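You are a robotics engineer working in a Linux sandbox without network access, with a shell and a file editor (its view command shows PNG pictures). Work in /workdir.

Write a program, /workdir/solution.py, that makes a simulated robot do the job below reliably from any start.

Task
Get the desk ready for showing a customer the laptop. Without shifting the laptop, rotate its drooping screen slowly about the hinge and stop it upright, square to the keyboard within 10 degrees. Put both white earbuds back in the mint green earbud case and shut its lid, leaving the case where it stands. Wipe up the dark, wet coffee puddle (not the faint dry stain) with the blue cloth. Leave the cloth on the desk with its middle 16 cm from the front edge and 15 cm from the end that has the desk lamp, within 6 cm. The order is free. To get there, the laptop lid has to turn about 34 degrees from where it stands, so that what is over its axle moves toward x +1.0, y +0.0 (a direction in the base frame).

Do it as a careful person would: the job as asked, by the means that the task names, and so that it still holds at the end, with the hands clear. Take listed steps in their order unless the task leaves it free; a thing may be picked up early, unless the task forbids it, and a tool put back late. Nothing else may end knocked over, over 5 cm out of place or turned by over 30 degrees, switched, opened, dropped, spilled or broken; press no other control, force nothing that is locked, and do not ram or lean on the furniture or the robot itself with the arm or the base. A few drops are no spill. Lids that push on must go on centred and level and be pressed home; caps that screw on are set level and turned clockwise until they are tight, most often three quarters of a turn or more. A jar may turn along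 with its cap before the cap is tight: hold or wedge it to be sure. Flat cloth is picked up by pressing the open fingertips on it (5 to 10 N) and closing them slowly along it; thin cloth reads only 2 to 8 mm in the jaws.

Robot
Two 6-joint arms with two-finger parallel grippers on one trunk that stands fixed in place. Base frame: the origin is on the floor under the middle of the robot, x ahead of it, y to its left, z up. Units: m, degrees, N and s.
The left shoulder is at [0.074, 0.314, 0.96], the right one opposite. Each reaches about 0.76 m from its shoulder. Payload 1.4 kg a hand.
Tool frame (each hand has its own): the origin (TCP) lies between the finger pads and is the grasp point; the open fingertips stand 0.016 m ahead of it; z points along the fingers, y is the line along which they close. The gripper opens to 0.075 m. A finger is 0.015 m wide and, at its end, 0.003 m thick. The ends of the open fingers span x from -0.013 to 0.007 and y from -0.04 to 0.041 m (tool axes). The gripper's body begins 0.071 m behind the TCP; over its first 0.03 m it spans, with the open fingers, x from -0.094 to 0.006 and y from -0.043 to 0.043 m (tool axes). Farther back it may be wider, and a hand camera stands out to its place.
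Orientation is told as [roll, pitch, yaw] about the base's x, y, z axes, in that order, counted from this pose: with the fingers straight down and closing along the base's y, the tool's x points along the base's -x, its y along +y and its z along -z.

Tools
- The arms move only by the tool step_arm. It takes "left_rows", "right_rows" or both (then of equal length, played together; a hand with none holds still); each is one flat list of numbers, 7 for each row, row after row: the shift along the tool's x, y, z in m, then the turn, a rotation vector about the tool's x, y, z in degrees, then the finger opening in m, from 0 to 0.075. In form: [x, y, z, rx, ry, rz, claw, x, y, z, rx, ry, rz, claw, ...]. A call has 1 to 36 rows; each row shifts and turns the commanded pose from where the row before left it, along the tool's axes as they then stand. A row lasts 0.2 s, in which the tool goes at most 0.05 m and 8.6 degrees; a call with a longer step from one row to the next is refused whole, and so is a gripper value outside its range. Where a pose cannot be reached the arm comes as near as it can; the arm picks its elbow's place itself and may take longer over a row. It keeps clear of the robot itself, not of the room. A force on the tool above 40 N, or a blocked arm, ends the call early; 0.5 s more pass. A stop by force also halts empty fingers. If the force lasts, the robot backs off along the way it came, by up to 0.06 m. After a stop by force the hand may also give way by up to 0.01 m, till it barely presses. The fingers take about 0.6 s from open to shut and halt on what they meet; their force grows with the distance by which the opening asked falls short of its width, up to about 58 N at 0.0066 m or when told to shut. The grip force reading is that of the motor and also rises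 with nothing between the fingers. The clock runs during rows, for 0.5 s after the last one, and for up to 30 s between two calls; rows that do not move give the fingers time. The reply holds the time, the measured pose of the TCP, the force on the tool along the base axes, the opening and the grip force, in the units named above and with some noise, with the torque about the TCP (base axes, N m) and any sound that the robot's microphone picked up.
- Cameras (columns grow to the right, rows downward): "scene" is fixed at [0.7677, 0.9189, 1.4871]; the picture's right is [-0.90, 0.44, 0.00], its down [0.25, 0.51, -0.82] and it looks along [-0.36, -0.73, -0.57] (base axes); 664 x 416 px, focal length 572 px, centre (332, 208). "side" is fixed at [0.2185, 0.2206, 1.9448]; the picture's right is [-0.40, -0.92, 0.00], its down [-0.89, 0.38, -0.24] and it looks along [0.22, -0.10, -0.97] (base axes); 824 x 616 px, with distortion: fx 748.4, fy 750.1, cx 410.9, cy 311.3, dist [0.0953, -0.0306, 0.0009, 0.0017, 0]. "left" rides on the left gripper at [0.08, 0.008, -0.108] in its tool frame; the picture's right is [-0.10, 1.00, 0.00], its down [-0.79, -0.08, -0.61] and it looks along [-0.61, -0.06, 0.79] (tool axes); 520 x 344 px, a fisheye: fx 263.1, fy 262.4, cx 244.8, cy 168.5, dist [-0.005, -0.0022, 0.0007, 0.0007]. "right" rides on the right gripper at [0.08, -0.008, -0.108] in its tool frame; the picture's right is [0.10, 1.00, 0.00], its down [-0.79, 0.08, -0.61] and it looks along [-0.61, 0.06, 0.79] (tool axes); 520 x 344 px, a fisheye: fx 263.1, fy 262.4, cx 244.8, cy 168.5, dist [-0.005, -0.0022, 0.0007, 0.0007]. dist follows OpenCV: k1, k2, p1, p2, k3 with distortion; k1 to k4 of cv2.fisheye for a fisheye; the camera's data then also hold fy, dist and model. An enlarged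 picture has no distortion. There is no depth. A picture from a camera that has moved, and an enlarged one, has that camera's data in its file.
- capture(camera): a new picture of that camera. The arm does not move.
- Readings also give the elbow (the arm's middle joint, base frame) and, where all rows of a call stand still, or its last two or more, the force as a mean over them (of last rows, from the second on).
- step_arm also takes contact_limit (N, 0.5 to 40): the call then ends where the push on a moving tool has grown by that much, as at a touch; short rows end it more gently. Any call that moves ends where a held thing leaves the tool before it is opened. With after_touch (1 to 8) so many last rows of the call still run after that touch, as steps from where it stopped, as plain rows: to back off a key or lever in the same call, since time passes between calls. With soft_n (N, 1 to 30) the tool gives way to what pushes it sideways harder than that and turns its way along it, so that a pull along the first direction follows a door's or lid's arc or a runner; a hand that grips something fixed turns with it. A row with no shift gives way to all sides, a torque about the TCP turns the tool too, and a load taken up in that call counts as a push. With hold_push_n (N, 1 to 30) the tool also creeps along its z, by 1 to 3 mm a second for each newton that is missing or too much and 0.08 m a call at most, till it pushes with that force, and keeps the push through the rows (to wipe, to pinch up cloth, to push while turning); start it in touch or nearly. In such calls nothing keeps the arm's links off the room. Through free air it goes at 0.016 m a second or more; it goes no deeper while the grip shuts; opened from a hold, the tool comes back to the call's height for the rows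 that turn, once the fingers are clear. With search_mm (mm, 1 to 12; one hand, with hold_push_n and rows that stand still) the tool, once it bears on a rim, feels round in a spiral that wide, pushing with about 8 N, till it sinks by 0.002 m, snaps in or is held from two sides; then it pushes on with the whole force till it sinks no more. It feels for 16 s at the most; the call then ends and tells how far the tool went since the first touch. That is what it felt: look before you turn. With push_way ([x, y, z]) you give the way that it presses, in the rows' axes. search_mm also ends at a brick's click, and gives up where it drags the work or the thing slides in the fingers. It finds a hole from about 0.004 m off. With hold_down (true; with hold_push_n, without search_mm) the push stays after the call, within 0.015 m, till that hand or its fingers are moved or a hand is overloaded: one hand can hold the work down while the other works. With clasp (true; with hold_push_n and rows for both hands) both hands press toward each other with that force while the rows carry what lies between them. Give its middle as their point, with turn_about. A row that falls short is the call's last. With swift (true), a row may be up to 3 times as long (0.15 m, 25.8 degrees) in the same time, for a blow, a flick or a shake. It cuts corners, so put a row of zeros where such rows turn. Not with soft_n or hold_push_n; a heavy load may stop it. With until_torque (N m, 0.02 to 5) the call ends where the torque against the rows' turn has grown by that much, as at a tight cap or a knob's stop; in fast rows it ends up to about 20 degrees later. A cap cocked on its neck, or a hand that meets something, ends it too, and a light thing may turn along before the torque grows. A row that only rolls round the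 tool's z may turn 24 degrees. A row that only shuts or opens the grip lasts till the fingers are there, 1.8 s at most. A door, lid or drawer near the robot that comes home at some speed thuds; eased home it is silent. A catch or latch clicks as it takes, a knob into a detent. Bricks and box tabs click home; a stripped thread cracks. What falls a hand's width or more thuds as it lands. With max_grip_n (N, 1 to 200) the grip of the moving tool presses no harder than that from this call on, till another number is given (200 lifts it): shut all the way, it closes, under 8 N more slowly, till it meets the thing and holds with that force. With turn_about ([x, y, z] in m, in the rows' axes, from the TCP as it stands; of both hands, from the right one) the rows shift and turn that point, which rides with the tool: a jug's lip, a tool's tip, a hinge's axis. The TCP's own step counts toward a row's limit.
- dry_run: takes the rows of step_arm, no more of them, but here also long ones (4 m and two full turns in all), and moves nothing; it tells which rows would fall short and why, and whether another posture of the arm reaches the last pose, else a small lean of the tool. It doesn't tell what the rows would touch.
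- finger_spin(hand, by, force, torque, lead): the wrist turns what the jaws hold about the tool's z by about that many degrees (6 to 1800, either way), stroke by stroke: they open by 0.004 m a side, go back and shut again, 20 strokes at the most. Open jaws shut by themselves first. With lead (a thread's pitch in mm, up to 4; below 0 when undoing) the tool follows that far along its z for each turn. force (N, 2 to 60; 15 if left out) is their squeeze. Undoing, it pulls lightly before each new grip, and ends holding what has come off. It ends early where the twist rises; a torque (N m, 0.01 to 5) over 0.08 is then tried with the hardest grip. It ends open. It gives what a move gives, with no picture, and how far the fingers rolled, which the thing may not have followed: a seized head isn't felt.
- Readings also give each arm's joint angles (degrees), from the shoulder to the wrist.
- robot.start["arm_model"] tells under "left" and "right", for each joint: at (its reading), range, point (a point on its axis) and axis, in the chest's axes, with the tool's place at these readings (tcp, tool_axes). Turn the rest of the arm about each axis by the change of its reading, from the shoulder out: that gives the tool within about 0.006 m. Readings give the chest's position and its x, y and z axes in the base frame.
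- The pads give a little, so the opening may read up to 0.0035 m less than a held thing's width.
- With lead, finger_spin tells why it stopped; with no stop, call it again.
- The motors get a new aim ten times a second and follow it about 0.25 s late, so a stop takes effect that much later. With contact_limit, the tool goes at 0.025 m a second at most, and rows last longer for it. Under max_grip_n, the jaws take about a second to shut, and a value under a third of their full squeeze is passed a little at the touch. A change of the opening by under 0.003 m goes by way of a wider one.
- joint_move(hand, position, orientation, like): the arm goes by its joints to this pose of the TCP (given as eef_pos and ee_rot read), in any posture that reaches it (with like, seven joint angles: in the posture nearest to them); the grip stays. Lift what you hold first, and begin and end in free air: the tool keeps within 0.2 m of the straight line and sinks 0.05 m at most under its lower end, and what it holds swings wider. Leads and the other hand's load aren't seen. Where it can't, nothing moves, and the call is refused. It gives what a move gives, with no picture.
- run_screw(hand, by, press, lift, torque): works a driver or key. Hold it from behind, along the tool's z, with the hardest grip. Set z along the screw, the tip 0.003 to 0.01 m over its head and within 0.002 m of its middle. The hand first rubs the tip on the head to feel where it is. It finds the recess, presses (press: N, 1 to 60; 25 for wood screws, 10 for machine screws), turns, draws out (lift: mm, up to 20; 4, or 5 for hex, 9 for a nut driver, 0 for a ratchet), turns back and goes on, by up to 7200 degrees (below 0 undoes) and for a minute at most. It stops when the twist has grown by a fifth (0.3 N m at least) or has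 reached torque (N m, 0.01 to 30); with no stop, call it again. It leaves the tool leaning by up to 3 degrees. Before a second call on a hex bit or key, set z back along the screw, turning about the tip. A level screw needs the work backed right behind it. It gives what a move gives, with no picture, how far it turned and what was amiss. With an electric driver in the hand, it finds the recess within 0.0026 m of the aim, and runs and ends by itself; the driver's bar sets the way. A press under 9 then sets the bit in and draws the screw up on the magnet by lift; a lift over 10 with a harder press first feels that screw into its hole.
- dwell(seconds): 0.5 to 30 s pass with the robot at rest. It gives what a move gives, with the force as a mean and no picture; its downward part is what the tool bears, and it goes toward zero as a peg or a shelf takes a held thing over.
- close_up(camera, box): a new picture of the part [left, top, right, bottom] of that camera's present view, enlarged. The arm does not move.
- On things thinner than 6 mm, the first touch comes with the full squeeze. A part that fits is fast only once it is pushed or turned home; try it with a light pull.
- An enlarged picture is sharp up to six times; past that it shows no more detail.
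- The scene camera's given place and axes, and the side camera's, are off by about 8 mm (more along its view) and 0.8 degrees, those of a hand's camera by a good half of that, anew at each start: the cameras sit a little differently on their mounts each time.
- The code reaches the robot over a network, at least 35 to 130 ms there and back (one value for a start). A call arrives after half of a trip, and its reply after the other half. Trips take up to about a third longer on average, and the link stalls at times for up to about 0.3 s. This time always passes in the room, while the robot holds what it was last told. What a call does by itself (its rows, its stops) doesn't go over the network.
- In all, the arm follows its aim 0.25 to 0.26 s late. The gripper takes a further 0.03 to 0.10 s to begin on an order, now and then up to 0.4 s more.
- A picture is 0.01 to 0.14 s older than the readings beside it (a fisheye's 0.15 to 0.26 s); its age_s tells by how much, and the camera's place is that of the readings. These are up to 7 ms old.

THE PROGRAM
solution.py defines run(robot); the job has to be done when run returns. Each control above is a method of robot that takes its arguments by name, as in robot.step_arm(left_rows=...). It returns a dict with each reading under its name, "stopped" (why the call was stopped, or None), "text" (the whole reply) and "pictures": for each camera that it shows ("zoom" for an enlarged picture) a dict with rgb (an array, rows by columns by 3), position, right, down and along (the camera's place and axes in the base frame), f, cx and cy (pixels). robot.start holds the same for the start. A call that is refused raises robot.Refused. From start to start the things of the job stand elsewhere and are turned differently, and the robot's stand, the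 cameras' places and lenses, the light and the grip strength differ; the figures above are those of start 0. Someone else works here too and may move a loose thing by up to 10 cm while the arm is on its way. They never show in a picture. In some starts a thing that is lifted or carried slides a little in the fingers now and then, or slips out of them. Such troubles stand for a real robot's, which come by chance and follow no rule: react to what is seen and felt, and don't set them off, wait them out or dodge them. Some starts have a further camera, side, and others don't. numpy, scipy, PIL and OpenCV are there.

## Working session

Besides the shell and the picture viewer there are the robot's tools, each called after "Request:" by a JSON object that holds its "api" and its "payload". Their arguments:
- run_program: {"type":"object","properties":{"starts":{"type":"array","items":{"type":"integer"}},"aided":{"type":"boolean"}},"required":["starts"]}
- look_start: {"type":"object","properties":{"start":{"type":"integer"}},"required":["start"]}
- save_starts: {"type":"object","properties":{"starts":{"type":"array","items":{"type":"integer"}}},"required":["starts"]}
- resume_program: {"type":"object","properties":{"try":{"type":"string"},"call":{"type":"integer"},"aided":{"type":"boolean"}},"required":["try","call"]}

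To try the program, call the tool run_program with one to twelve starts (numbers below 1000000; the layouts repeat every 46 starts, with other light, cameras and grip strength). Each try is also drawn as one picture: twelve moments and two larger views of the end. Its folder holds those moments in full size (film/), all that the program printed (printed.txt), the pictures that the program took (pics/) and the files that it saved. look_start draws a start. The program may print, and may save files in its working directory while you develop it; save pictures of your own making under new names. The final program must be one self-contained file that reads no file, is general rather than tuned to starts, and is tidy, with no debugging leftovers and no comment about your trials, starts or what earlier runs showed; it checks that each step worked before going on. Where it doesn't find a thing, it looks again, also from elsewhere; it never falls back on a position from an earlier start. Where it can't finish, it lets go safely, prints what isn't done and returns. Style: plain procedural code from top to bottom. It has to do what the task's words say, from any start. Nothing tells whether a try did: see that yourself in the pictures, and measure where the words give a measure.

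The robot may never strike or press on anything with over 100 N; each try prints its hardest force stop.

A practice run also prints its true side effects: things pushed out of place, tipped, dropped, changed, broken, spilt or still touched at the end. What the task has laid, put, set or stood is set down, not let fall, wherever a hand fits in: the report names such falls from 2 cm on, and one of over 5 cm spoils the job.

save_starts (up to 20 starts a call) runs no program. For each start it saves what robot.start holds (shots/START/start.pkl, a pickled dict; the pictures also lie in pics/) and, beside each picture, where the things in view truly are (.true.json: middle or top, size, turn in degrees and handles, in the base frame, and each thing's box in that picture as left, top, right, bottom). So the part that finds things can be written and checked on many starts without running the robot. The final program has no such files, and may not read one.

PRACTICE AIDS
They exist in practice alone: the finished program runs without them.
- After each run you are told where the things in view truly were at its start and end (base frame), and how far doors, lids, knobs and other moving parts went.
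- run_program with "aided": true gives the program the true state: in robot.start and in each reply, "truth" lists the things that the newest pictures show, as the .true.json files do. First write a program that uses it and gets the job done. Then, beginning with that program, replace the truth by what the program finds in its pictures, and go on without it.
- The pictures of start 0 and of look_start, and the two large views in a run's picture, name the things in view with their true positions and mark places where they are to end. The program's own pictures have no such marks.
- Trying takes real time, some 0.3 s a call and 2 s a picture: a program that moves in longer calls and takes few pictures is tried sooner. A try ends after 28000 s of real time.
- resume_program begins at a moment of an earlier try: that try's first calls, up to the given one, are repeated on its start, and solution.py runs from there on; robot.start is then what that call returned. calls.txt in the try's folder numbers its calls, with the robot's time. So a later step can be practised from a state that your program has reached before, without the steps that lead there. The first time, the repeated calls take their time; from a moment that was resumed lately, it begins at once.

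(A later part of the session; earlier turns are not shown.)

```bash
cd /workdir; cat src/50_find.py
```

```text
# ---------------------------------------------------------------- finding things

def finger_edges(view, offsets):
    """How sharply the fingertips' outline shows, if the camera sat off its place by each offset."""
    p, R, opening = view["hand"]
    back, heel, toe, outer, flank = [(-0.0209, 0, -0.004), (-0.0042, 0, 0.016), (0.0049, 0.0007, 0.016),
                                     (0.0049, 0.0031, 0.016), (0.0049, 0.0067, -0.004)]
    edges = np.linspace([back, heel, toe, outer], [heel, toe, outer, flank], 10, axis=1) + [0, opening / 2, 0]
    edges = p + np.concatenate([edges, edges * [1, -1, 1]])[:, 1:-1] @ R.T
    along = np.diff(project(view, edges[:, [0, -1]]), axis=1)[..., None]
    along /= np.linalg.norm(along, axis=2, keepdims=True)
    pixels = project(view, edges - (offsets @ R.T)[:, None, None]).astype(np.float32).reshape(len(offsets), -1, 2)
    picture = np.log(cv2.GaussianBlur(view["rgb"].astype(np.float32), (0, 0), 0.7) + 8)
    du, dv = (cv2.remap(cv2.Sobel(picture, cv2.CV_32F, *order), pixels[..., 0], pixels[..., 1], cv2.INTER_LINEAR)
              .reshape(len(offsets), 8, -1, 3) for order in ((1, 0), (0, 1)))
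    return np.sqrt(np.abs(du * along[:, :, 1] - dv * along[:, :, 0]).mean(-1)).mean(-1) @ np.tile([1, 1, 0.7, 1.5], 2)


def find_mount(hand, views):
    """How far a hand's camera sits from its given place, told by where it sees the open fingertips."""
    best = np.zeros(3)
    for steps, size in ((12, 0.001), (5, 0.00025)):
        across = np.arange(-steps, steps + 1) * size
        offsets = best + np.stack(grid(across, across, np.arange(-7, 8) * 2.5 * size), -1) @ camera_in_hand[hand][1].T
        best = offsets[sum(finger_edges(view, offsets) for view in views).argmax()]
    return best


def is_grey(level, red, blue):
    return (np.abs(red) < 0.07) & (np.abs(blue) < 0.07) & (level < 1.45)


def is_brown(red, blue, least):
    return (red > 0.4 * least) & (blue < -0.3 * least) & (red - blue > least)


def find_desk(views):
    """The desk's front corner at the lamp's end (the right one), and the way from the front edge inward."""
    span = np.arange(-1.0, 1.001, 0.004)
    floor, beyond = np.zeros((2, len(span), len(span)), np.float32)
    for view in views:
        points = level_points(np.zeros(3), 0, span, span, DESK_Z - 0.008)
        level, red, blue, clear = sample(view, points)
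        steep = (view["position"][2] - DESK_Z) / np.linalg.norm(points - view["position"], axis=-1)
        weight = clear * (0.25 * steep ** 2 if view["camera"] in HANDS else steep)
        brown, white = is_brown(red, blue, 0.2), (level > 1.55) & (np.abs(red) + np.abs(blue) < 0.14)
        floor += weight * (1.0 * brown - is_grey(level, red, blue))
        beyond += weight * (1.0 * (brown | white) - is_grey(level, red, blue))

    def steps(evidence, yaw, axis):
        """For lines across one axis: how well the near side looks like no desk, and the far side like desk."""
        turned = cv2.warpAffine(evidence, cv2.getRotationMatrix2D((len(span) // 2,) * 2, -yaw, 1), evidence.shape)
        near, far = (ndimage.uniform_filter1d(np.roll(turned, k, axis), 8, axis) for k in (4, -4))
        return np.sqrt(np.maximum(near, 0) * np.maximum(-far, 0))

    yaws = np.arange(-80.0, 80.1, 1.0)
    fronts = np.array([steps(floor, yaw, 0).sum(1) * (span > 0.1) * (span < 0.6) for yaw in yaws])
    i, j = np.unravel_index(fronts.argmax(), fronts.shape)
    ends = steps(beyond, yaws[i], 1)[j:j + 130].sum(0) * (span < 0)
    if fronts.max() < 8 or ends.max() < 4:
        return None
    corner = DESK_Z * UP + span[j] * heading(yaws[i]) + span[ends.argmax()] * heading(yaws[i] + 90)
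    equations = []
    for view, (side, length) in itertools.product(views, ((0, 0.9), (1, -0.55))):
        for inward, along, weight in desk_edge(view, corner, yaws[i] + 90 * side, length):
            equations.append(weight * np.array([1 - side, side, -along, inward]))
    equations = np.vstack(equations + [0.3 * np.eye(3, 4)])
    x, y, twist = np.linalg.lstsq(equations[:, :3], equations[:, 3], rcond=None)[0]
    return dict(at=corner + turn(2, yaws[i]) @ [x, y, 0], yaw=yaws[i] + np.degrees(twist))


def desk_edge(view, corner, yaw, length):
    """Weighted points of the innermost long edge near a line through the corner, with desk on its inner side."""
    inward, along = np.arange(-0.04, 0.075, 0.002), np.linspace(0, length, int(abs(length) / 0.01))
    points = level_points(corner, yaw, inward, along)
    level, red, blue, clear = sample(view, points)
    brighter, redder = (np.roll(a, -2, 0) - np.roll(a, 2, 0) for a in (np.log(level + 0.05), red - blue))
    change = np.maximum(brighter, 0) / 0.3 + np.maximum(-brighter - 0.3, 0) / 0.2 + np.maximum(-redder, 0) / 0.2
    edge = np.minimum(change, 1) * (change > 0.4) * np.roll(is_grey(level, red, blue) & clear, -3, 0) * np.roll(clear, 3, 0)
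    edge[:3] = edge[-3:] = 0
    slants = np.tan(np.radians(np.arange(-5, 5.1, 0.25)))[:, None, None]
    rows = np.arange(len(inward))[:, None] + np.round(slants * (along - along.mean()) / 0.002).astype(int)
    lines = edge[np.clip(rows, 0, len(inward) - 1), np.arange(len(along))]
    votes = ndimage.gaussian_filter1d(lines.sum(-1), 1.0, axis=1)
    slant = votes.max(1).argmax()
    peaks = (votes[slant] == ndimage.maximum_filter1d(votes[slant], 5)) & (votes[slant] > max(0.7 * votes.max(), 10))
    if not peaks.any():
        return []
    row = np.flatnonzero(peaks)[-1]
    on = np.flatnonzero(lines[slant, row] > 0)
    rows = rows[slant, row, on]
    sight = np.linalg.norm(points[rows, on] - view["position"], axis=1)
    error = sight * (0.06 if view["camera"] in HANDS else 0.01) * sight / (view["position"][2] - DESK_Z)
    return zip(inward[rows], along[on], 0.01 / error)


def desk_points(step, z=DESK_Z):
    """A grid over the part of the desk on which the job's things can lie."""
    return level_points(world["desk"]["at"], world["desk"]["yaw"], np.arange(0.002, 0.6, step), np.arange(0.002, 1.0, step), z)


def whole(blob, clear, margin=3):
    """Whether a blob lies in clear sight all round."""
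    return clear[ndimage.binary_dilation(blob, iterations=margin)].all()


def is_cloth(level, red, blue):
    return (red < -0.115) & (blue > 0.025) & (blue < -0.9 * red) & (blue < 0.25) & (level > 0.45)


def is_mint(level, red, blue):
    return (red * level < -0.14) & (red < -0.09) & (blue < 0.015) & (blue > 0.62 * red)


def is_coffee(level, red, blue):
    return is_brown(red, blue, 0.5) & (level < 0.62)


def find_cloth(view):
    """The points of the desk that the cloth covers."""
    points = desk_points(0.003, DESK_Z + 0.008)
    *colour, clear = sample(view, points)
    mask = ndimage.binary_closing(ndimage.binary_opening(is_cloth(*colour) & clear, iterations=2), iterations=3)
    for blob in blobs(mask, 500)[:1]:
        if whole(blob, clear):
            return points[ndimage.binary_fill_holes(blob)]
    return None


def find_puddle(view):
    """The points of the desk that the puddle covers, its glints included."""
    points = desk_points(0.002)[8:]
    *colour, clear = sample(view, points)
    coffee = ndimage.binary_opening(is_coffee(*colour) & clear)
    for blob in blobs(ndimage.binary_closing(coffee, iterations=3), 400)[:1]:
        hull = np.zeros(blob.shape, np.uint8)
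        cv2.fillConvexPoly(hull, cv2.convexHull(np.argwhere(blob)[:, ::-1].astype(np.int32)), 1)
        if whole(hull, clear):
            return points[(hull > 0) & ndimage.binary_fill_holes(ndimage.binary_closing(blob | (colour[0] > 1.3), iterations=2))]
    return None


def rounded_squares(rings):
    """Points of a body that is given by its half width at some heights."""
    circle = heading(np.arange(5, 360, 10))
    square = np.sign(circle) * np.abs(circle) ** 0.6
    return np.vstack([square * half + z * UP for z, half in rings])


TUB_SHAPE = rounded_squares([(-0.013, 0.019), (-0.010, 0.0235), (-0.005, 0.025), (0.0, 0.025)])
LID_SHAPE = rounded_squares([(0.0005, 0.025), (0.005, 0.0247), (0.009, 0.0235), (0.011, 0.02)]) - [TUB_TO_HINGE, 0, 0]


def case_misfit(pose, view, outline):
    """How far, in mm, the pixels of an outline lie from that of the case at a pose (x, y, z, yaw, lid angle)."""
    middle, yaw = pose[:3], pose[3]
    normals = heading(np.arange(0, 360, 6))[:, :2].T
    bodies = (middle + TUB_SHAPE @ turn(2, yaw).T, middle + TUB_TO_HINGE * heading(yaw) + LID_SHAPE @ lid_axes(yaw, pose[4]).T)
    outside = [(outline @ normals - (project(view, body) @ normals).max(0)).max(1) for body in bodies]
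    return (np.minimum(*outside) - 0.6) * 1000 * np.linalg.norm(middle - view["position"]) / view["f"]


def find_mint(view, near=None):
    """Where on the desk the largest mint green patch lies."""
    points = desk_points(0.002, TUB_RIM_Z) - 0.06 * heading(world["desk"]["yaw"])
    *colour, clear = sample(view, points)
    mint = is_mint(*colour) & clear & (colour[0] > 0.8 if near is None else np.linalg.norm(points - near, axis=-1) < 0.16)
    mint = ndimage.binary_opening(ndimage.binary_fill_holes(ndimage.binary_closing(mint, iterations=3)), iterations=2)
    for blob in blobs(ndimage.binary_dilation(mint, iterations=12, mask=mint | ~clear), 150):
        if (blob & mint).sum() > 150:
            return points[blob & mint]
    return None


def mint_outline(view, patch):
    """The pixels round the mint green patch that nothing hides, and their share of all its outline."""
    level, red, blue, _ = np.moveaxis(cv2.GaussianBlur(view["layers"], (0, 0), 0.6), -1, 0)
    millimetre = view["f"] / np.linalg.norm(patch.mean(0) - view["position"]) / 1000
    region, hull = np.zeros((2,) + level.shape, np.uint8)
    cover(region, view, np.vstack([patch + d for d in 0.012 * heading(np.arange(0, 360, 45))]))
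    cover(hull, view, patch)
    mask = region * is_mint(level, red, blue) | hull * (view["rgb"][..., 1] > 235)
    mask = cv2.morphologyEx(mask, cv2.MORPH_CLOSE, np.ones((int(2 * millimetre + 1) | 1,) * 2))
    contours = cv2.findContours(mask, cv2.RETR_EXTERNAL, cv2.CHAIN_APPROX_NONE)[0]
    outline = np.vstack([c[:, 0] for c in contours if cv2.contourArea(c) > 80 * millimetre ** 2] + [[(0, 0)]])
    clear = cv2.erode(view["clear"], np.ones((int(3 * millimetre + 2) | 1,) * 2), borderValue=0)[outline[:, 1], outline[:, 0]] > 0
    return outline[clear][::clear.sum() // 120 + 1], clear.mean()


def find_case(view, near=None, yaws=range(0, 360, 45), angles=(110,)):
    """The case's pose from its outline. A hand's camera also tells how high it lies for that hand."""
    patch = find_mint(view, near)
    if patch is None:
        return None
    outline, share = mint_outline(view, patch)
    if share < 0.5:
        return None
    fits, middle = [], patch.mean(0)
    hold = np.array([0, 0, 300 if view["camera"] in HANDS else 3000, 0, 0.15])
    for yaw, angle in itertools.product(yaws, angles):
        lid = middle + TUB_TO_HINGE * heading(yaw) + lid_axes(yaw, angle) @ LID_SHAPE.mean(0)
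        guess = np.array([*(middle - 0.45 * (on_level(view["position"], lid, TUB_RIM_Z) - middle)), yaw, angle])
        size = np.array([0.001, 0.001, 0.001, 2, 2])
        fit = least_squares(lambda d: np.append(case_misfit(guess + d * size, view, outline), hold * d * size),
                            np.zeros(5), loss="soft_l1", f_scale=0.6, max_nfev=30)
        fits.append((fit.cost, np.abs(fit.fun[:-5]).mean(), guess + fit.x * size))
    _, misfit, pose = min(fits, key=lambda fit: fit[0])
    return dict(at=pose[:3], yaw=pose[3], angle=pose[4], misfit=misfit, share=share) if misfit < 2.2 else None


def bud_contrast(view, centres, yaws):
    """For each place of the head and way of the stem: how much brighter an earbud would be than its surroundings."""
    sight = centres.mean(0) - view["position"]
    sight /= np.linalg.norm(sight)
    across = np.cross(sight, heading(yaws))
    across = (across / np.linalg.norm(across, axis=1, keepdims=True))[:, None]
    along, stem = np.cross(across, sight), heading(yaws)[:, None]
    angles = np.radians(np.arange(0, 360, 15))[:, None]
    circle = np.cos(angles) * along + np.sin(angles) * across
    length = np.linspace(0.009, 0.019, 6)[:, None] * stem - 0.001 * UP
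    parts = [0.0035 * circle[:, ::4], 0.002 * circle[:, 2::4], length, length + 0.006 * across, length - 0.006 * across,
             0.0088 * circle[:, 4:10], 0.0088 * circle[:, 9:15], 0.0088 * circle[:, 15:21],
             (BUD_STEM * stem + 0.006 * circle[:, [-4, -2, -1, 1, 2, 4]])]
    level, red, blue, clear = sample(view, centres[:, None, None] + np.concatenate(parts, 1))
    level = np.log(level + 0.03).reshape(len(centres), len(yaws), -1, 6)
    dim, level = np.sort(level[..., 0, :], -1)[..., :2].mean(-1), level.mean(-1)
    ground = np.sort(level[..., 3:], -1)
    contrast = 0.2 * (dim + level[..., 0] + level[..., 1]) + 0.4 * level[..., 2] - 0.5 * (ground[..., -1] + ground.mean(-1))
    contrast = np.minimum(contrast, 2.5 * (np.minimum(level[..., 2], dim) - ground[..., -2]))
    tint = np.sort(np.abs(red) + np.abs(blue), -1)[..., -10]
    patchy = ground[..., -1] - ground[..., 0]
    return contrast - 2 * np.maximum(tint - 0.13, 0) - np.maximum(patchy - 0.3, 0) - 2 * (~clear).mean(-1)


def bud_likeness(view, head, yaw):
    """How well the picture round a place correlates with the shape of an earbud that lies there."""
    distance = np.linalg.norm(head - view["position"])
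    sight, stem = (head - view["position"]) / distance, heading(yaw) * (BUD_STEM - 0.0025) - 0.001 * UP
    stem -= sight * (stem @ sight)
    length = np.linalg.norm(stem)
    a, b = grid(np.arange(-0.015, length + 0.012, 0.001), np.arange(-0.015, 0.0151, 0.001))
    outside = np.minimum(np.hypot(a, b) - 0.0058, np.hypot(a - np.clip(a, 0, length), b) - 0.0026)
    level, _, _, clear = sample(view, head + (a[:, None] * stem + b[:, None] * np.cross(sight, stem)) / length)
    used = clear & (outside < 0.009)
    shape = np.tanh(-outside / (0.0006 + 0.5 * distance / view["f"]))
    trend = np.column_stack([np.ones_like(a), a, b])[used]
    both = np.column_stack([shape, np.log(level + 0.1)])[used]
    return np.corrcoef((both - trend @ np.linalg.lstsq(trend, both, rcond=None)[0]).T)[0, 1]


def find_buds(view, near=None, reach=0.15, z=BUD_Z):
    """The earbuds that lie on the desk, the plainest first."""
    span = np.arange(-reach, reach, 0.0015)
    points = desk_points(0.0015, z) if near is None else level_points(near, 0, span, span, z)
    level, red, blue, clear = sample(view, points)
    light = np.log(level + 0.03)
    spot = cv2.GaussianBlur(light, (0, 0), 2) - cv2.medianBlur(np.uint8(np.clip(light * 50 + 180, 0, 255)), 25) / 50 + 3.6
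    spot *= clear & (cv2.GaussianBlur(np.abs(red) + np.abs(blue), (0, 0), 2) < 0.16)
    peaks = (spot == ndimage.maximum_filter(spot, 7)) & (spot > 0.3)
    buds = []
    for head in points[peaks][np.argsort(-spot[peaks])][:60]:
        yaw = 0
        for size, yaws in ((0.0015, np.arange(0, 360, 15)), (0.0004, np.arange(-12, 13, 3))):
            centres = head + np.stack(grid(np.arange(-3, 4) * size, np.arange(-3, 4) * size, [0]), -1)
            contrast = bud_contrast(view, centres, yaw + yaws)
            i, j = np.unravel_index(contrast.argmax(), contrast.shape)
            head, yaw = centres[i], yaw + yaws[j]
            if contrast.max() < 0.2:
                break
        if contrast.max() > 0.3:
            buds.append(dict(at=head, yaw=yaw, contrast=contrast.max(), likeness=bud_likeness(view, head, yaw)))
    buds.sort(key=lambda bud: -bud["likeness"])
    return [bud for i, bud in enumerate(buds) if bud["likeness"] > 0.6
            and all(apart(bud["at"], other["at"]) > 0.011 for other in buds[:i])]


def bud_edges(view, light, centres, yaws, width):
    """For each place of the head and way of the stem: how much of an earbud's outline shows as an edge (0 to 1)."""
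    sight = centres.mean(0) - view["position"]
    sight /= np.linalg.norm(sight)
    stem = heading(yaws) - 0.08 * UP
    across = np.cross(sight, stem)
    across = (across / np.linalg.norm(across, axis=1, keepdims=True))[:, None]
    along, stem = np.cross(across, sight), stem[:, None]
    angles = np.radians(np.r_[np.linspace(45, 315, 20), -60, -20, 20, 60])[:, None]
    circle, shank = np.cos(angles) * along + np.sin(angles) * across, np.linspace(0.011, 0.019, 5)[:, None] * stem
    outward = np.concatenate([circle, across + 0 * shank, -across + 0 * shank], 1)
    edge = np.concatenate([0.0066 * circle[:, :20], 0.02 * stem + 0.0028 * circle[:, 20:],
                           shank + 0.0028 * across, shank - 0.0028 * across], 1)
    middle = project(view, centres.mean(0))
    shifts = (project(view, centres) - middle)[:, None]
    inner, outer = (cv2.remap(light, *np.moveaxis(shifts + project(view, centres.mean(0) + edge + d * outward).reshape(-1, 2), -1, 0)
                              .astype(np.float32), cv2.INTER_LINEAR).reshape(len(centres), len(yaws), -1) for d in (-width, width))
    step = np.nan_to_num(np.tanh((inner - outer) / 0.15), nan=0.25)
    return np.maximum(step, -0.4 * step).mean(-1) + 0.05 * np.clip(np.nan_to_num(inner - outer), 0, 1).mean(-1)


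def trace_buds(view, near, reach):
    """The earbuds near a place, the plainest first, by their outline, which shows even in the hand's shadow."""
    light = np.log(cv2.GaussianBlur(view["rgb"][..., 0].astype(np.float32), (0, 0), 1.2) + 6)
    light[view["clear"] == 0] = np.nan
    span, found = np.arange(-reach, reach, 0.001), []
    centres, yaws = level_points(near, 0, span, span, near[2]), np.arange(0, 360, 10)
    edges = bud_edges(view, light, centres.reshape(-1, 3), yaws, 0.0016).reshape(len(span), len(span), -1)
    peaks = np.argwhere(edges == ndimage.maximum_filter(edges, 3))
    for i, j, k in peaks[np.argsort(-edges[tuple(peaks.T)])[:25]]:
        around = centres[i, j] + np.stack(grid(np.arange(-6, 7) * 0.0003, np.arange(-6, 7) * 0.0003, [0]), -1)
        turns = yaws[k] + np.arange(-12, 13, 2)
        fine = bud_edges(view, light, around, turns, 0.0009)
        i, j = np.unravel_index(fine.argmax(), fine.shape)
        found.append(dict(at=around[i], yaw=turns[j], edges=fine.max()))
    found.sort(key=lambda bud: -bud["edges"])
    return [bud for i, bud in enumerate(found) if all(apart(bud["at"], other["at"]) > 0.008 for other in found[:i])]


def is_display(level, red, blue):
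    return (red < -0.5) & (blue < -0.85 * red) & (level > 0.35)


def display_misfit(pose, view, outline):
    """By how many pixels some lines of sight miss the display's edge. The pose holds the hinge's x, y and yaw,
    the lid's angle, and the errors of the camera's pitch and roll."""
    corners = at_height(pose[:2], HINGE_Z) + DISPLAY @ lid_axes(pose[2], pose[3]).T - view["position"]
    normals = np.cross(corners, np.roll(corners, -1, 0))
    normals *= -np.sign(normals @ corners.mean(0))[:, None] / np.linalg.norm(normals, axis=1, keepdims=True)
    error = Rotation.from_rotvec(turn(2, pose[2]) @ [pose[4], pose[5], 0], degrees=True)
    return (error.apply(outline) @ normals.T).max(1) * view["f"]


def find_laptop(view):
    """The laptop's hinge and the angle of its lid, from the outline of the lit display."""
    level, red, blue, clear = np.moveaxis(view["layers"], -1, 0)
    lit = ndimage.binary_fill_holes(is_display(level, red, blue) & (clear > 0))
    for core in blobs(ndimage.binary_opening(lit, iterations=6), 1200)[:1]:
        blob = ndimage.binary_dilation(core, iterations=8, mask=ndimage.binary_opening(lit))
        pixels = cv2.findContours(blob.astype(np.uint8), cv2.RETR_EXTERNAL, cv2.CHAIN_APPROX_NONE)[0][0][::2, 0]
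        sights = rays(view, pixels)
        flat = sights @ view["axes"]
        flat = (flat[:, :2] / flat[:, 2:] * view["f"]).astype(np.float32)
        hull = cv2.convexHull(flat)
        inset = np.array([cv2.pointPolygonTest(hull, (float(u), float(v)), True) for u, v in flat])
        free = cv2.erode(clear, np.ones((7, 7)), borderValue=0)[pixels[:, 1], pixels[:, 0]] > 0
        outline, fits = sights[free & (inset < 2.5)], []
        middle = on_level(view["position"], view["position"] + sights.mean(0), HINGE_Z + 0.085)
        for twist, angle in itertools.product((-25, 0, 25), (55, 90)):
            yaw = world["desk"]["yaw"] + twist
            guess = np.array([*(middle - lid_axes(yaw, angle) @ DISPLAY.mean(0))[:2], yaw, angle, 0, 0])
            fits.append(least_squares(lambda x: np.append(display_misfit(x, view, outline) + 0.5, 0.7 * x[4:]), guess,
                                      x_scale=[0.005, 0.005, 1, 1, 1, 1], loss="cauchy", f_scale=1.0, max_nfev=60))
        fit = min(fits, key=lambda fit: fit.cost)
        if free.mean() > 0.8 and (np.abs(fit.fun[:-2]) < 1.5).sum() > 0.45 * len(pixels):
            return dict(at=at_height(fit.x[:2], HINGE_Z), yaw=fit.x[2], angle=fit.x[3])
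    return None
```

```bash
cd /workdir; cat src/60_laptop.py src/70_buds.py
```

```text
# ---------------------------------------------------------------- getting ready, and looking round

def get_ready(robot):
    """Draw both hands back, learn where their cameras sit, and find the desk."""
    now.update(robot.start)
    lenses.update(robot.start["pictures"])
    for hand in HANDS:
        p, R = aim[hand] = sent[hand] = measured(hand)
        jaws[hand] = OPEN
        lens = lenses[hand]
        camera_in_hand[hand] = (R.T @ (lens["position"] - p), R.T @ lens_axes(lens))
    views = [read_picture(camera, picture) for camera, picture in lenses.items()]
    for hand in HANDS:
        travel(robot, hand, *posture(hand, bearing(aim[hand][0] - SHOULDER[hand]), 0.24, 0.96, 15))
        views.append(capture(robot, hand))
        mount[hand] = find_mount(hand, [view for view in views if view["camera"] == hand])
    views += [capture(robot, camera) for camera in fixed_cameras()]
    desk = find_desk(views)
    for hand, swing in (("right", -30), ("right", 30), ("left", -30), ("right", -70)):
        if desk is None:
            travel(robot, hand, *posture(hand, swing, 0.26, 0.98, 10))
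            views.append(capture(robot, hand))
            desk = find_desk(views)
    if desk is None:
        raise Trouble("the desk's edges are not to be seen")
    world["desk"] = desk


def fixed_cameras():
    return [camera for camera in ("side", "scene") if camera in lenses]


def on_desk(inward, leftward):
    """The point at given distances from the front edge and from the lamp's end."""
    return world["desk"]["at"] + turn(2, world["desk"]["yaw"]) @ [inward, leftward, 0]


def nearest_first(point):
    return sorted(HANDS, key=lambda hand: apart(point, SHOULDER[hand]))


def look_round(robot, near=None):
    """Views of the desk, one after the other: from the fixed cameras, then from the hands held over it."""
    for hand in HANDS:
        park(robot, hand)
    for camera in fixed_cameras():
        yield capture(robot, camera)
    places = [on_desk(x, y) for y in (0.3, 0.46, 0.14, 0.62) for x in (0.08, 0.28)]
    for place in places if near is None else [near] + sorted(places, key=lambda place: apart(place, near)):
        for hand in nearest_first(place):
            if overlook(robot, hand, place, 0.2):
                yield capture(robot, hand)
                break


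def search(robot, finder, what, near=None):
    for view in look_round(robot, near):
        found = finder(view)
        if found is not None:
            return found
    raise Trouble(what + " is not to be seen")


# ---------------------------------------------------------------- the laptop

def look_at_laptop(robot):
    for hand, swing in (("left", 0), ("left", -20), ("left", 25), ("right", 35), ("right", 10), ("right", -20)):
        make_room(robot, hand)
        travel(robot, hand, *posture(hand, world["desk"]["yaw"] + swing, 0.24, 0.99, 50), OPEN, room=0.05)
        laptop = find_laptop(capture(robot, hand))
        if laptop is not None:
            return laptop
    raise Trouble("the laptop's display is not to be seen")


def turn_screen(robot, start, goal):
    """Set the open fingers astride the lid's top edge and lead it slowly round the hinge with one fingertip."""
    hinge, yaw = world["laptop"]["at"], world["laptop"]["yaw"]
    way, lever, plans = np.sign(goal - start), 0.163, []
    side, slant, tilt, across = grid([1, -1], np.arange(-10, 51, 5), np.arange(-40, 41, 10), np.arange(-0.06, 0.061, 0.03))
    R = turn(2, yaw) @ turn(1, -slant) @ attitude(90 * side, tilt)
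    to_tcp = across[:, None] * heading(yaw + 90) - apply(R, TIP + way * side[:, None] * [0, OPEN / 2, 0])
    arc = lambda angles: hinge - lever * lid_axes(yaw, angles)[..., 0]
    entry = start - way * np.degrees(0.03 / lever)
    above = arc(entry) - 0.06 * lid_axes(yaw, start)[:, 0]
    cost = ((slant - max(90 - start, 15 * way)) / 12) ** 2 + (tilt / 20) ** 2 + (across / 0.04) ** 2
    for hand in HANDS:
        points = np.array([above, arc(goal) + 0.05 * UP, arc(goal + 7 * way), arc(entry)])[:, None] + to_tcp
        plans.append((*best_pose(hand, points, R, cost, OPEN, ("screen",)), hand))
    cost, k, hand = min(plans)
    if not np.isfinite(cost):
        raise Trouble("neither hand reaches the laptop's lid")
    R, to_tcp = R[k], to_tcp[k]
    make_room(robot, hand)
    travel(robot, hand, above + to_tcp, R, OPEN, room=0.04)
    slide(robot, hand, arc(entry) + to_tcp, R, step=0.008)
    angles = np.linspace(entry, goal, int(abs(goal - entry) / 0.8) + 2)
    follow(robot, hand, arc(angles) + to_tcp, [R] * len(angles))
    angle = goal
    for _ in range(4):
        p, axes = measured(hand)
        tip = p + axes @ (TIP + way * side[k] * np.array([0, OPEN / 2, 0])) - hinge
        short = goal - np.degrees(np.arctan2(tip[2], -tip @ heading(yaw)))
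        if way * short < 1 or abs(angle + short - goal) > 16:
            break
        angle += short
        slide(robot, hand, arc(angle) + to_tcp, R, step=0.002)
    world["laptop"]["angle"] = goal
    slide(robot, hand, arc(goal - 7 * way) + to_tcp, R, step=0.006)
    shift(robot, hand, 0.055 * UP)


def raise_screen(robot):
    laptop = world["laptop"] = look_at_laptop(robot)
    goal = 90.0
    for _ in range(4):
        if abs(laptop["angle"] - 90) < 5:
            return
        turn_screen(robot, laptop["angle"] + goal - 90, goal)
        laptop["angle"] = look_at_laptop(robot)["angle"]
        goal += np.clip(90 - laptop["angle"], -6, 6)
    if abs(laptop["angle"] - 90) > 8:
        raise Trouble("the screen stands at %.0f degrees" % laptop["angle"])


# ---------------------------------------------------------------- the earbuds and their case

def realign(known, seen):
    """Take over a closer look at a thing. Unless it has been moved, its neighbours were off by as much."""
    offset = (seen["at"] - known["at"]) * [1, 1, 0]
    stayed = np.linalg.norm(offset) < 0.04 and abs(wrap(seen["yaw"] - known["yaw"])) < 20
    for thing in [world["case"]] + world["buds"]:
        thing["at"] = thing["at"] + stayed * offset
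    known.update(seen)
    return stayed


def rough_case(view):
    """The case as well as a view tells it: its pose, or else only its place."""
    case, patch = find_case(view, angles=(110, 0)), find_mint(view)
    if case is None and patch is not None:
        return dict(at=patch.mean(0), yaw=0.0, angle=110.0)
    return case


def see_case(robot, hand, angles=None):
    """Measure the case through a hand's camera. Returns the view if the case is still about where it was."""
    known = world["case"]
    view = close_up(robot, hand, known["at"] + 0.012 * UP, 0.07)
    case = view and find_case(view, known["at"], known["yaw"] + np.array([-10, 10]), angles or (known["angle"],))
    if not case:
        view = capture(robot, hand)
        case = find_case(view, known["at"], angles=angles or (known["angle"],))
    if not case:
        raise Trouble("the case is no longer where it was")
    return view if realign(known, case) else None


def inspect_case(robot, hand, angles=None):
    """A view of the case from close above; it is looked for anew if it has been moved."""
    for _ in range(4):
        place = world["case"]["at"]
        try:
            if overlook(robot, hand, place, 0.08) or overlook(robot, hand, place, 0.14):
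                view = see_case(robot, hand, angles)
                if view:
                    return view
        except Trouble:
            world["case"] = search(robot, rough_case, "the case", place)
    raise Trouble("the case cannot be made out")


def bud_axis(head, yaw):
    """Points along an earbud from its head to the end of its stem."""
    return head[..., None, :] + np.linspace(0, 0.019, 5)[:, None] * heading(yaw)[..., None, :]


def look_into_case(robot, hand):
    """Note where the earbuds that were put into the case have come to lie."""
    view, case = inspect_case(robot, hand), world["case"]
    seen = trace_buds(view, case["at"] - 0.0055 * UP, 0.017)[:len(world["packed"])]
    if min(bud["edges"] for bud in seen) > 0.75 and len(seen) == len(world["packed"]):
        world["packed"] = [(bud_axis(bud["at"], bud["yaw"]) - case["at"]) * [1, 1, 0] @ turn(2, case["yaw"]) for bud in seen]
    return seen


def grip_point(R):
    """Where, in tool axes, the head of an earbud lies between the pads when the fingertips rest on the desk."""
    z = (BUD_Z - DESK_Z - tip_depth(R, 0.011) - 0.001 * R[..., 2, 0]) / R[..., 2, 2]
    return np.stack(np.broadcast_arrays(0.001, 0.0, z), -1)


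def plan_grasp(hand, index):
    """The cost and tool axes of the best way to set the fingers astride an earbud's head, along its stem."""
    bud = world["buds"][index]
    flip, askew, tilt, lean = grid([0, 180], np.arange(-45, 46, 15), np.arange(-30, 43, 6), np.arange(-24, 25, 6))
    R = attitude(bud["yaw"] + flip + askew, tilt, lean)
    p = at_height(bud["at"], BUD_Z) - apply(R, grip_point(R))
    cost = (askew / 20) ** 2 + ((tilt - 10) / 20) ** 2 + (lean / 9) ** 2
    cost, k = best_pose(hand, np.array([p + 0.03 * UP, p]), R, cost, BUD_OPENING, ("desk", index))
    return cost, R[k]


def plan_drop(hand, head, stem):
    """The best way to bring a held earbud (head and stem in tool axes) into the case, clear of any other in it:
    its cost, the tool's axes, and the earbud's axis as seen from the case."""
    case = world["case"]
    sides = np.linspace(-0.009, 0.009, 7) if world["packed"] else [-0.007, 0.007]
    swing, tilt, lean, aside = grid(np.arange(-180, 180, 15), np.arange(-24, 43, 6), np.arange(-18, 19, 6), sides)
    R = attitude(case["yaw"] + swing, tilt, lean)
    way = apply(R, stem)
    yaw = bearing(way) - case["yaw"]
    axis = bud_axis(aside[:, None] * heading(yaw + 90) - 0.008 * heading(yaw), yaw)
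    cost = (way[:, 2] / 0.3) ** 2 + ((tilt - 10) / 25) ** 2 + (lean / 12) ** 2 + (swing / 130) ** 4 + (aside / 0.007) ** 2
    for other in world["packed"]:
        radii = np.array([0.006, 0.004, 0.003, 0.003, 0.003])
        gap = (np.linalg.norm(axis[:, :, None] - other, axis=-1) - radii - radii[:, None]).min((1, 2))
        cost += (np.maximum(0.005 - gap, 0) / 0.002) ** 2
    p = case["at"] + axis[:, 0] @ turn(2, case["yaw"]).T + 0.003 * UP - apply(R, head)
    cost, k = best_pose(hand, np.array([p + 0.025 * UP, p]), R, cost, 0.02, ("tub",))
    return cost, R[k], axis[k]


def see_bud(robot, hand, reach, z=BUD_Z):
    """Measure the first earbud through a hand's camera. Returns whether it still lies about as it did."""
    known = world["buds"][0]
    view = close_up(robot, hand, at_height(known["at"], z), reach + 0.02)
    found = [bud for bud in trace_buds(view, at_height(known["at"], z), reach) if bud["edges"] > 0.85] if view else []
    if not found:
        world["doubtful"].append(known["at"])
        raise Trouble("no earbud lies where one was seen")
    return realign(known, min(found, key=lambda bud: apart(bud["at"], known["at"])))


def pick_bud(robot, hand):
    """Home in on the first earbud, feel the desk beside it, and take it by its head.
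    Returns its head and the way of its stem in tool axes."""
    bud = world["buds"][0]
    make_room(robot, hand)
    for _ in range(3):
        cost, R = plan_grasp(hand, 0)
        if not np.isfinite(cost):
            raise Trouble("the %s hand cannot get at an earbud" % hand)
        travel(robot, hand, at_height(bud["at"], BUD_Z + 0.08) - R @ grip_point(R), R, BUD_OPENING, room=0.04)
        if see_bud(robot, hand, 0.045):
            break
    R = plan_grasp(hand, 0)[1]
    travel(robot, hand, at_height(bud["at"], BUD_Z + 0.028) - R @ grip_point(R), R, step=0.02, room=0.015)
    see_bud(robot, hand, 0.025)
    p = at_height(bud["at"], BUD_Z) - R @ grip_point(R)
    slide(robot, hand, p + 0.016 * UP, R, step=0.006)
    for attempt in range(4):
        p = touch_down(robot, hand, p, R, 4)
        at, axes = measured(hand)
        see_bud(robot, hand, 0.015, at[2] - tip_depth(axes, now[hand + "_gripper_width"]) + BUD_Z - DESK_Z)
        miss = (bud["at"] - at - axes @ grip_point(axes)) * [1, 1, 0]
        across = miss @ axes[:, 1]
        if attempt == 3 or (abs(across) < 0.005 and np.linalg.norm(miss - across * axes[:, 1]) < 0.0018):
            break
        slide(robot, hand, p + 0.008 * UP, R, step=0.006)
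        p = p + miss
        slide(robot, hand, p + 0.008 * UP, R, step=0.004)
    width = set_jaws(robot, hand, 0.0, rows=6, max_grip_n=14)
    del world["buds"][0]
    holding[hand] = (p, R)
    slide(robot, hand, p + 0.026 * UP, R, step=0.006)
    if not 0.007 < min(width, now[hand + "_gripper_width"]) < 0.0145:
        raise Trouble("an earbud was not caught by its head")
    stem = axes.T @ heading(bud["yaw"]) * [1, 0.3, 1]
    return axes.T @ (bud["at"] - at) * [1, 0, 1], stem / np.linalg.norm(stem)


def drop_in_case(robot, hand, head, stem):
    """Carry the held earbud low over the desk, come at the case from its open side, and let go inside its rim."""
    case = world["case"]
    for _ in range(3):
        cost, R, axis = plan_drop(hand, head, stem)
        if not np.isfinite(cost):
            break
        target = lambda: case["at"] + turn(2, case["yaw"]) @ axis[0] + 0.003 * UP - R @ head
        travel(robot, hand, target() + 0.028 * UP - 0.025 * heading(case["yaw"]), R, step=0.02, room=0.022)
        if not see_case(robot, hand):
            continue
        slide(robot, hand, target() + 0.024 * UP, R, step=0.006)
        if not see_case(robot, hand):
            continue
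        slide(robot, hand, target() + 0.008 * UP, R, step=0.004)
        settle(robot, hand)
        slide(robot, hand, target(), R, step=0.003)
        settle(robot, hand)
        if now[hand + "_gripper_width"] < 0.003:
            raise Trouble("an earbud slipped out of the fingers")
        set_jaws(robot, hand, 0.018)
        del holding[hand]
        world["packed"].append(axis)
        shift(robot, hand, 0.03 * UP, step=0.006)
        return
    raise Trouble("the earbud cannot be brought into the case")


def hand_over(robot, hand, head):
    """Lay the held earbud on a free spot of the desk that both arms reach."""
    spots = desk_points(0.02).reshape(-1, 3)
    taken = np.vstack([world["puddle"][::20], world["cloth"][::20]] + [bud["at"] for bud in world["buds"]])
    room = np.linalg.norm((spots[:, None] - taken)[..., :2], axis=-1).min(1)
    inside = (spots - world["desk"]["at"]) @ heading(world["desk"]["yaw"])
    cost = np.max([np.linalg.norm((spots - SHOULDER[h])[:, :2], axis=1) for h in HANDS], 0)
    cost[(room < 0.06) | (inside < 0.05) | (np.linalg.norm(spots - world["case"]["at"], axis=1) < 0.1)] = np.inf
    spot = spots[cost.argmin()]
    azimuth, tilt = grid(bearing(spot - SHOULDER[hand]) + np.arange(-90, 91, 10), np.arange(-10, 41, 5))
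    R = attitude(azimuth, tilt)
    p = at_height(spot, BUD_Z + 0.002) - apply(R, head)
    other_way = bearing(spot - SHOULDER[HANDS[hand == "left"]])
    cost, k = best_pose(hand, p[None], R, (wrap(azimuth - other_way, 180) / 40) ** 2 + ((tilt - 15) / 20) ** 2, 0.032, ("desk",))
    if not np.isfinite(cost):
        raise Trouble("the earbud cannot be passed to the other hand")
    set_down(robot, hand, p[k], R[k])


def loose_buds(view):
    """The earbuds that a view plainly shows on the desk, or None. The case is noted from the same view."""
    world["case"] = find_case(view) or world["case"]
    buds = [bud for bud in find_buds(view) if bud["likeness"] > 0.82 and bud["contrast"] > 0.45
            and apart(bud["at"], world["case"]["at"]) > 0.03
            and sum(apart(bud["at"], place) < 0.03 for place in world["doubtful"]) < (2 if bud["likeness"] > 0.9 else 1)]
    return buds[:2 - len(world["packed"])] or None


def pack_bud(robot):
    """Take the plainest earbud from the desk into the case, or to where the other hand can do that."""
    world["buds"] = search(robot, loose_buds, "a further earbud")
    level = attitude(0, 10)
    grasp = {hand: plan_grasp(hand, 0)[0] for hand in HANDS}
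    drop = {hand: plan_drop(hand, grip_point(level), level[0])[0] for hand in HANDS}
    hand = min(HANDS, key=lambda hand: grasp[hand] + min(drop[hand], 30))
    head, stem = pick_bud(robot, hand)
    if np.isfinite(plan_drop(hand, head, stem)[0]):
        drop_in_case(robot, hand, head, stem)
        look_into_case(robot, hand)
    else:
        hand_over(robot, hand, head)


def shut_lid(robot):
    """Sweep the closed fingertips up the back of the lid, over it and down, till it clicks home."""
    case = world["case"]
    path = np.array([(-0.015, 0.075), (-0.045, 0.064), (-0.045, 0.028), (-0.025, 0.032), (-0.012, 0.038), (0.0, 0.041),
                     (0.012, 0.04), (0.024, 0.034), (0.031, 0.022), (0.034, 0.01)])
    tips = lambda: case["at"] + (TUB_TO_HINGE - path[:, :1]) * heading(case["yaw"]) + path[:, 1:] * UP
    R = attitude(*grid(case["yaw"] + np.arange(0, 360, 15), np.arange(-25, 43, 5), np.arange(-25, 26, 5)))
    fingers = hand_balls(0)[0]
    from_tip = placed(fingers, -apply(R, TIP), R)
    overhang = ((fingers[:, 3] - from_tip @ heading(case["yaw"])) * (np.abs(from_tip[..., 2] - 0.0165) < 0.0085)).max(-1)
    points = tips()[[2, 1, 0, 6, 9], None] - apply(R, TIP)
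    cost = 400 * overhang + 4 * (1 + R[:, 2, 2])
    cost, k, hand = min((*best_pose(hand, points, R, cost, 0.0, ("lid", "tub"), 0.012), hand) for hand in HANDS)
    if not np.isfinite(cost):
        raise Trouble("neither hand can get at the lid of the case")
    R = R[k]
    make_room(robot, hand)
    travel(robot, hand, tips()[0] - R @ TIP, R, 0.0, room=0.03)
    if not see_case(robot, hand):
        return hand
    points = tips() - R @ TIP
    for p in points[1:3]:
        slide(robot, hand, p, R, step=0.008)
    settle(robot, hand)
    for p in points[3:]:
        slide(robot, hand, p, R, step=0.004)
    slide(robot, hand, points[-1], R, step=0.003, rest=1, force=-3 * UP)
    slide(robot, hand, points[-1] + 0.06 * UP, R, step=0.008)
    return hand


def pack_case(robot):
    world.update(packed=[], doubtful=[], buds=[])
    world["case"], reason = search(robot, rough_case, "the case"), None
    for _ in range(8):
        if len(world["packed"]) < 2:
            try:
                pack_bud(robot)
            except Trouble as trouble:
                reason = trouble
                let_go(robot)
    if len(world["packed"]) < 2:
        raise Trouble("%d of 2 earbuds are in the case: %s" % (len(world["packed"]), reason))
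    world["buds"] = []
    for _ in range(4):
        inspect_case(robot, shut_lid(robot), (0, 40, 110))
        if world["case"]["angle"] < 4:
            return
    raise Trouble("the lid of the case stands open by %.0f degrees" % world["case"]["angle"])
```

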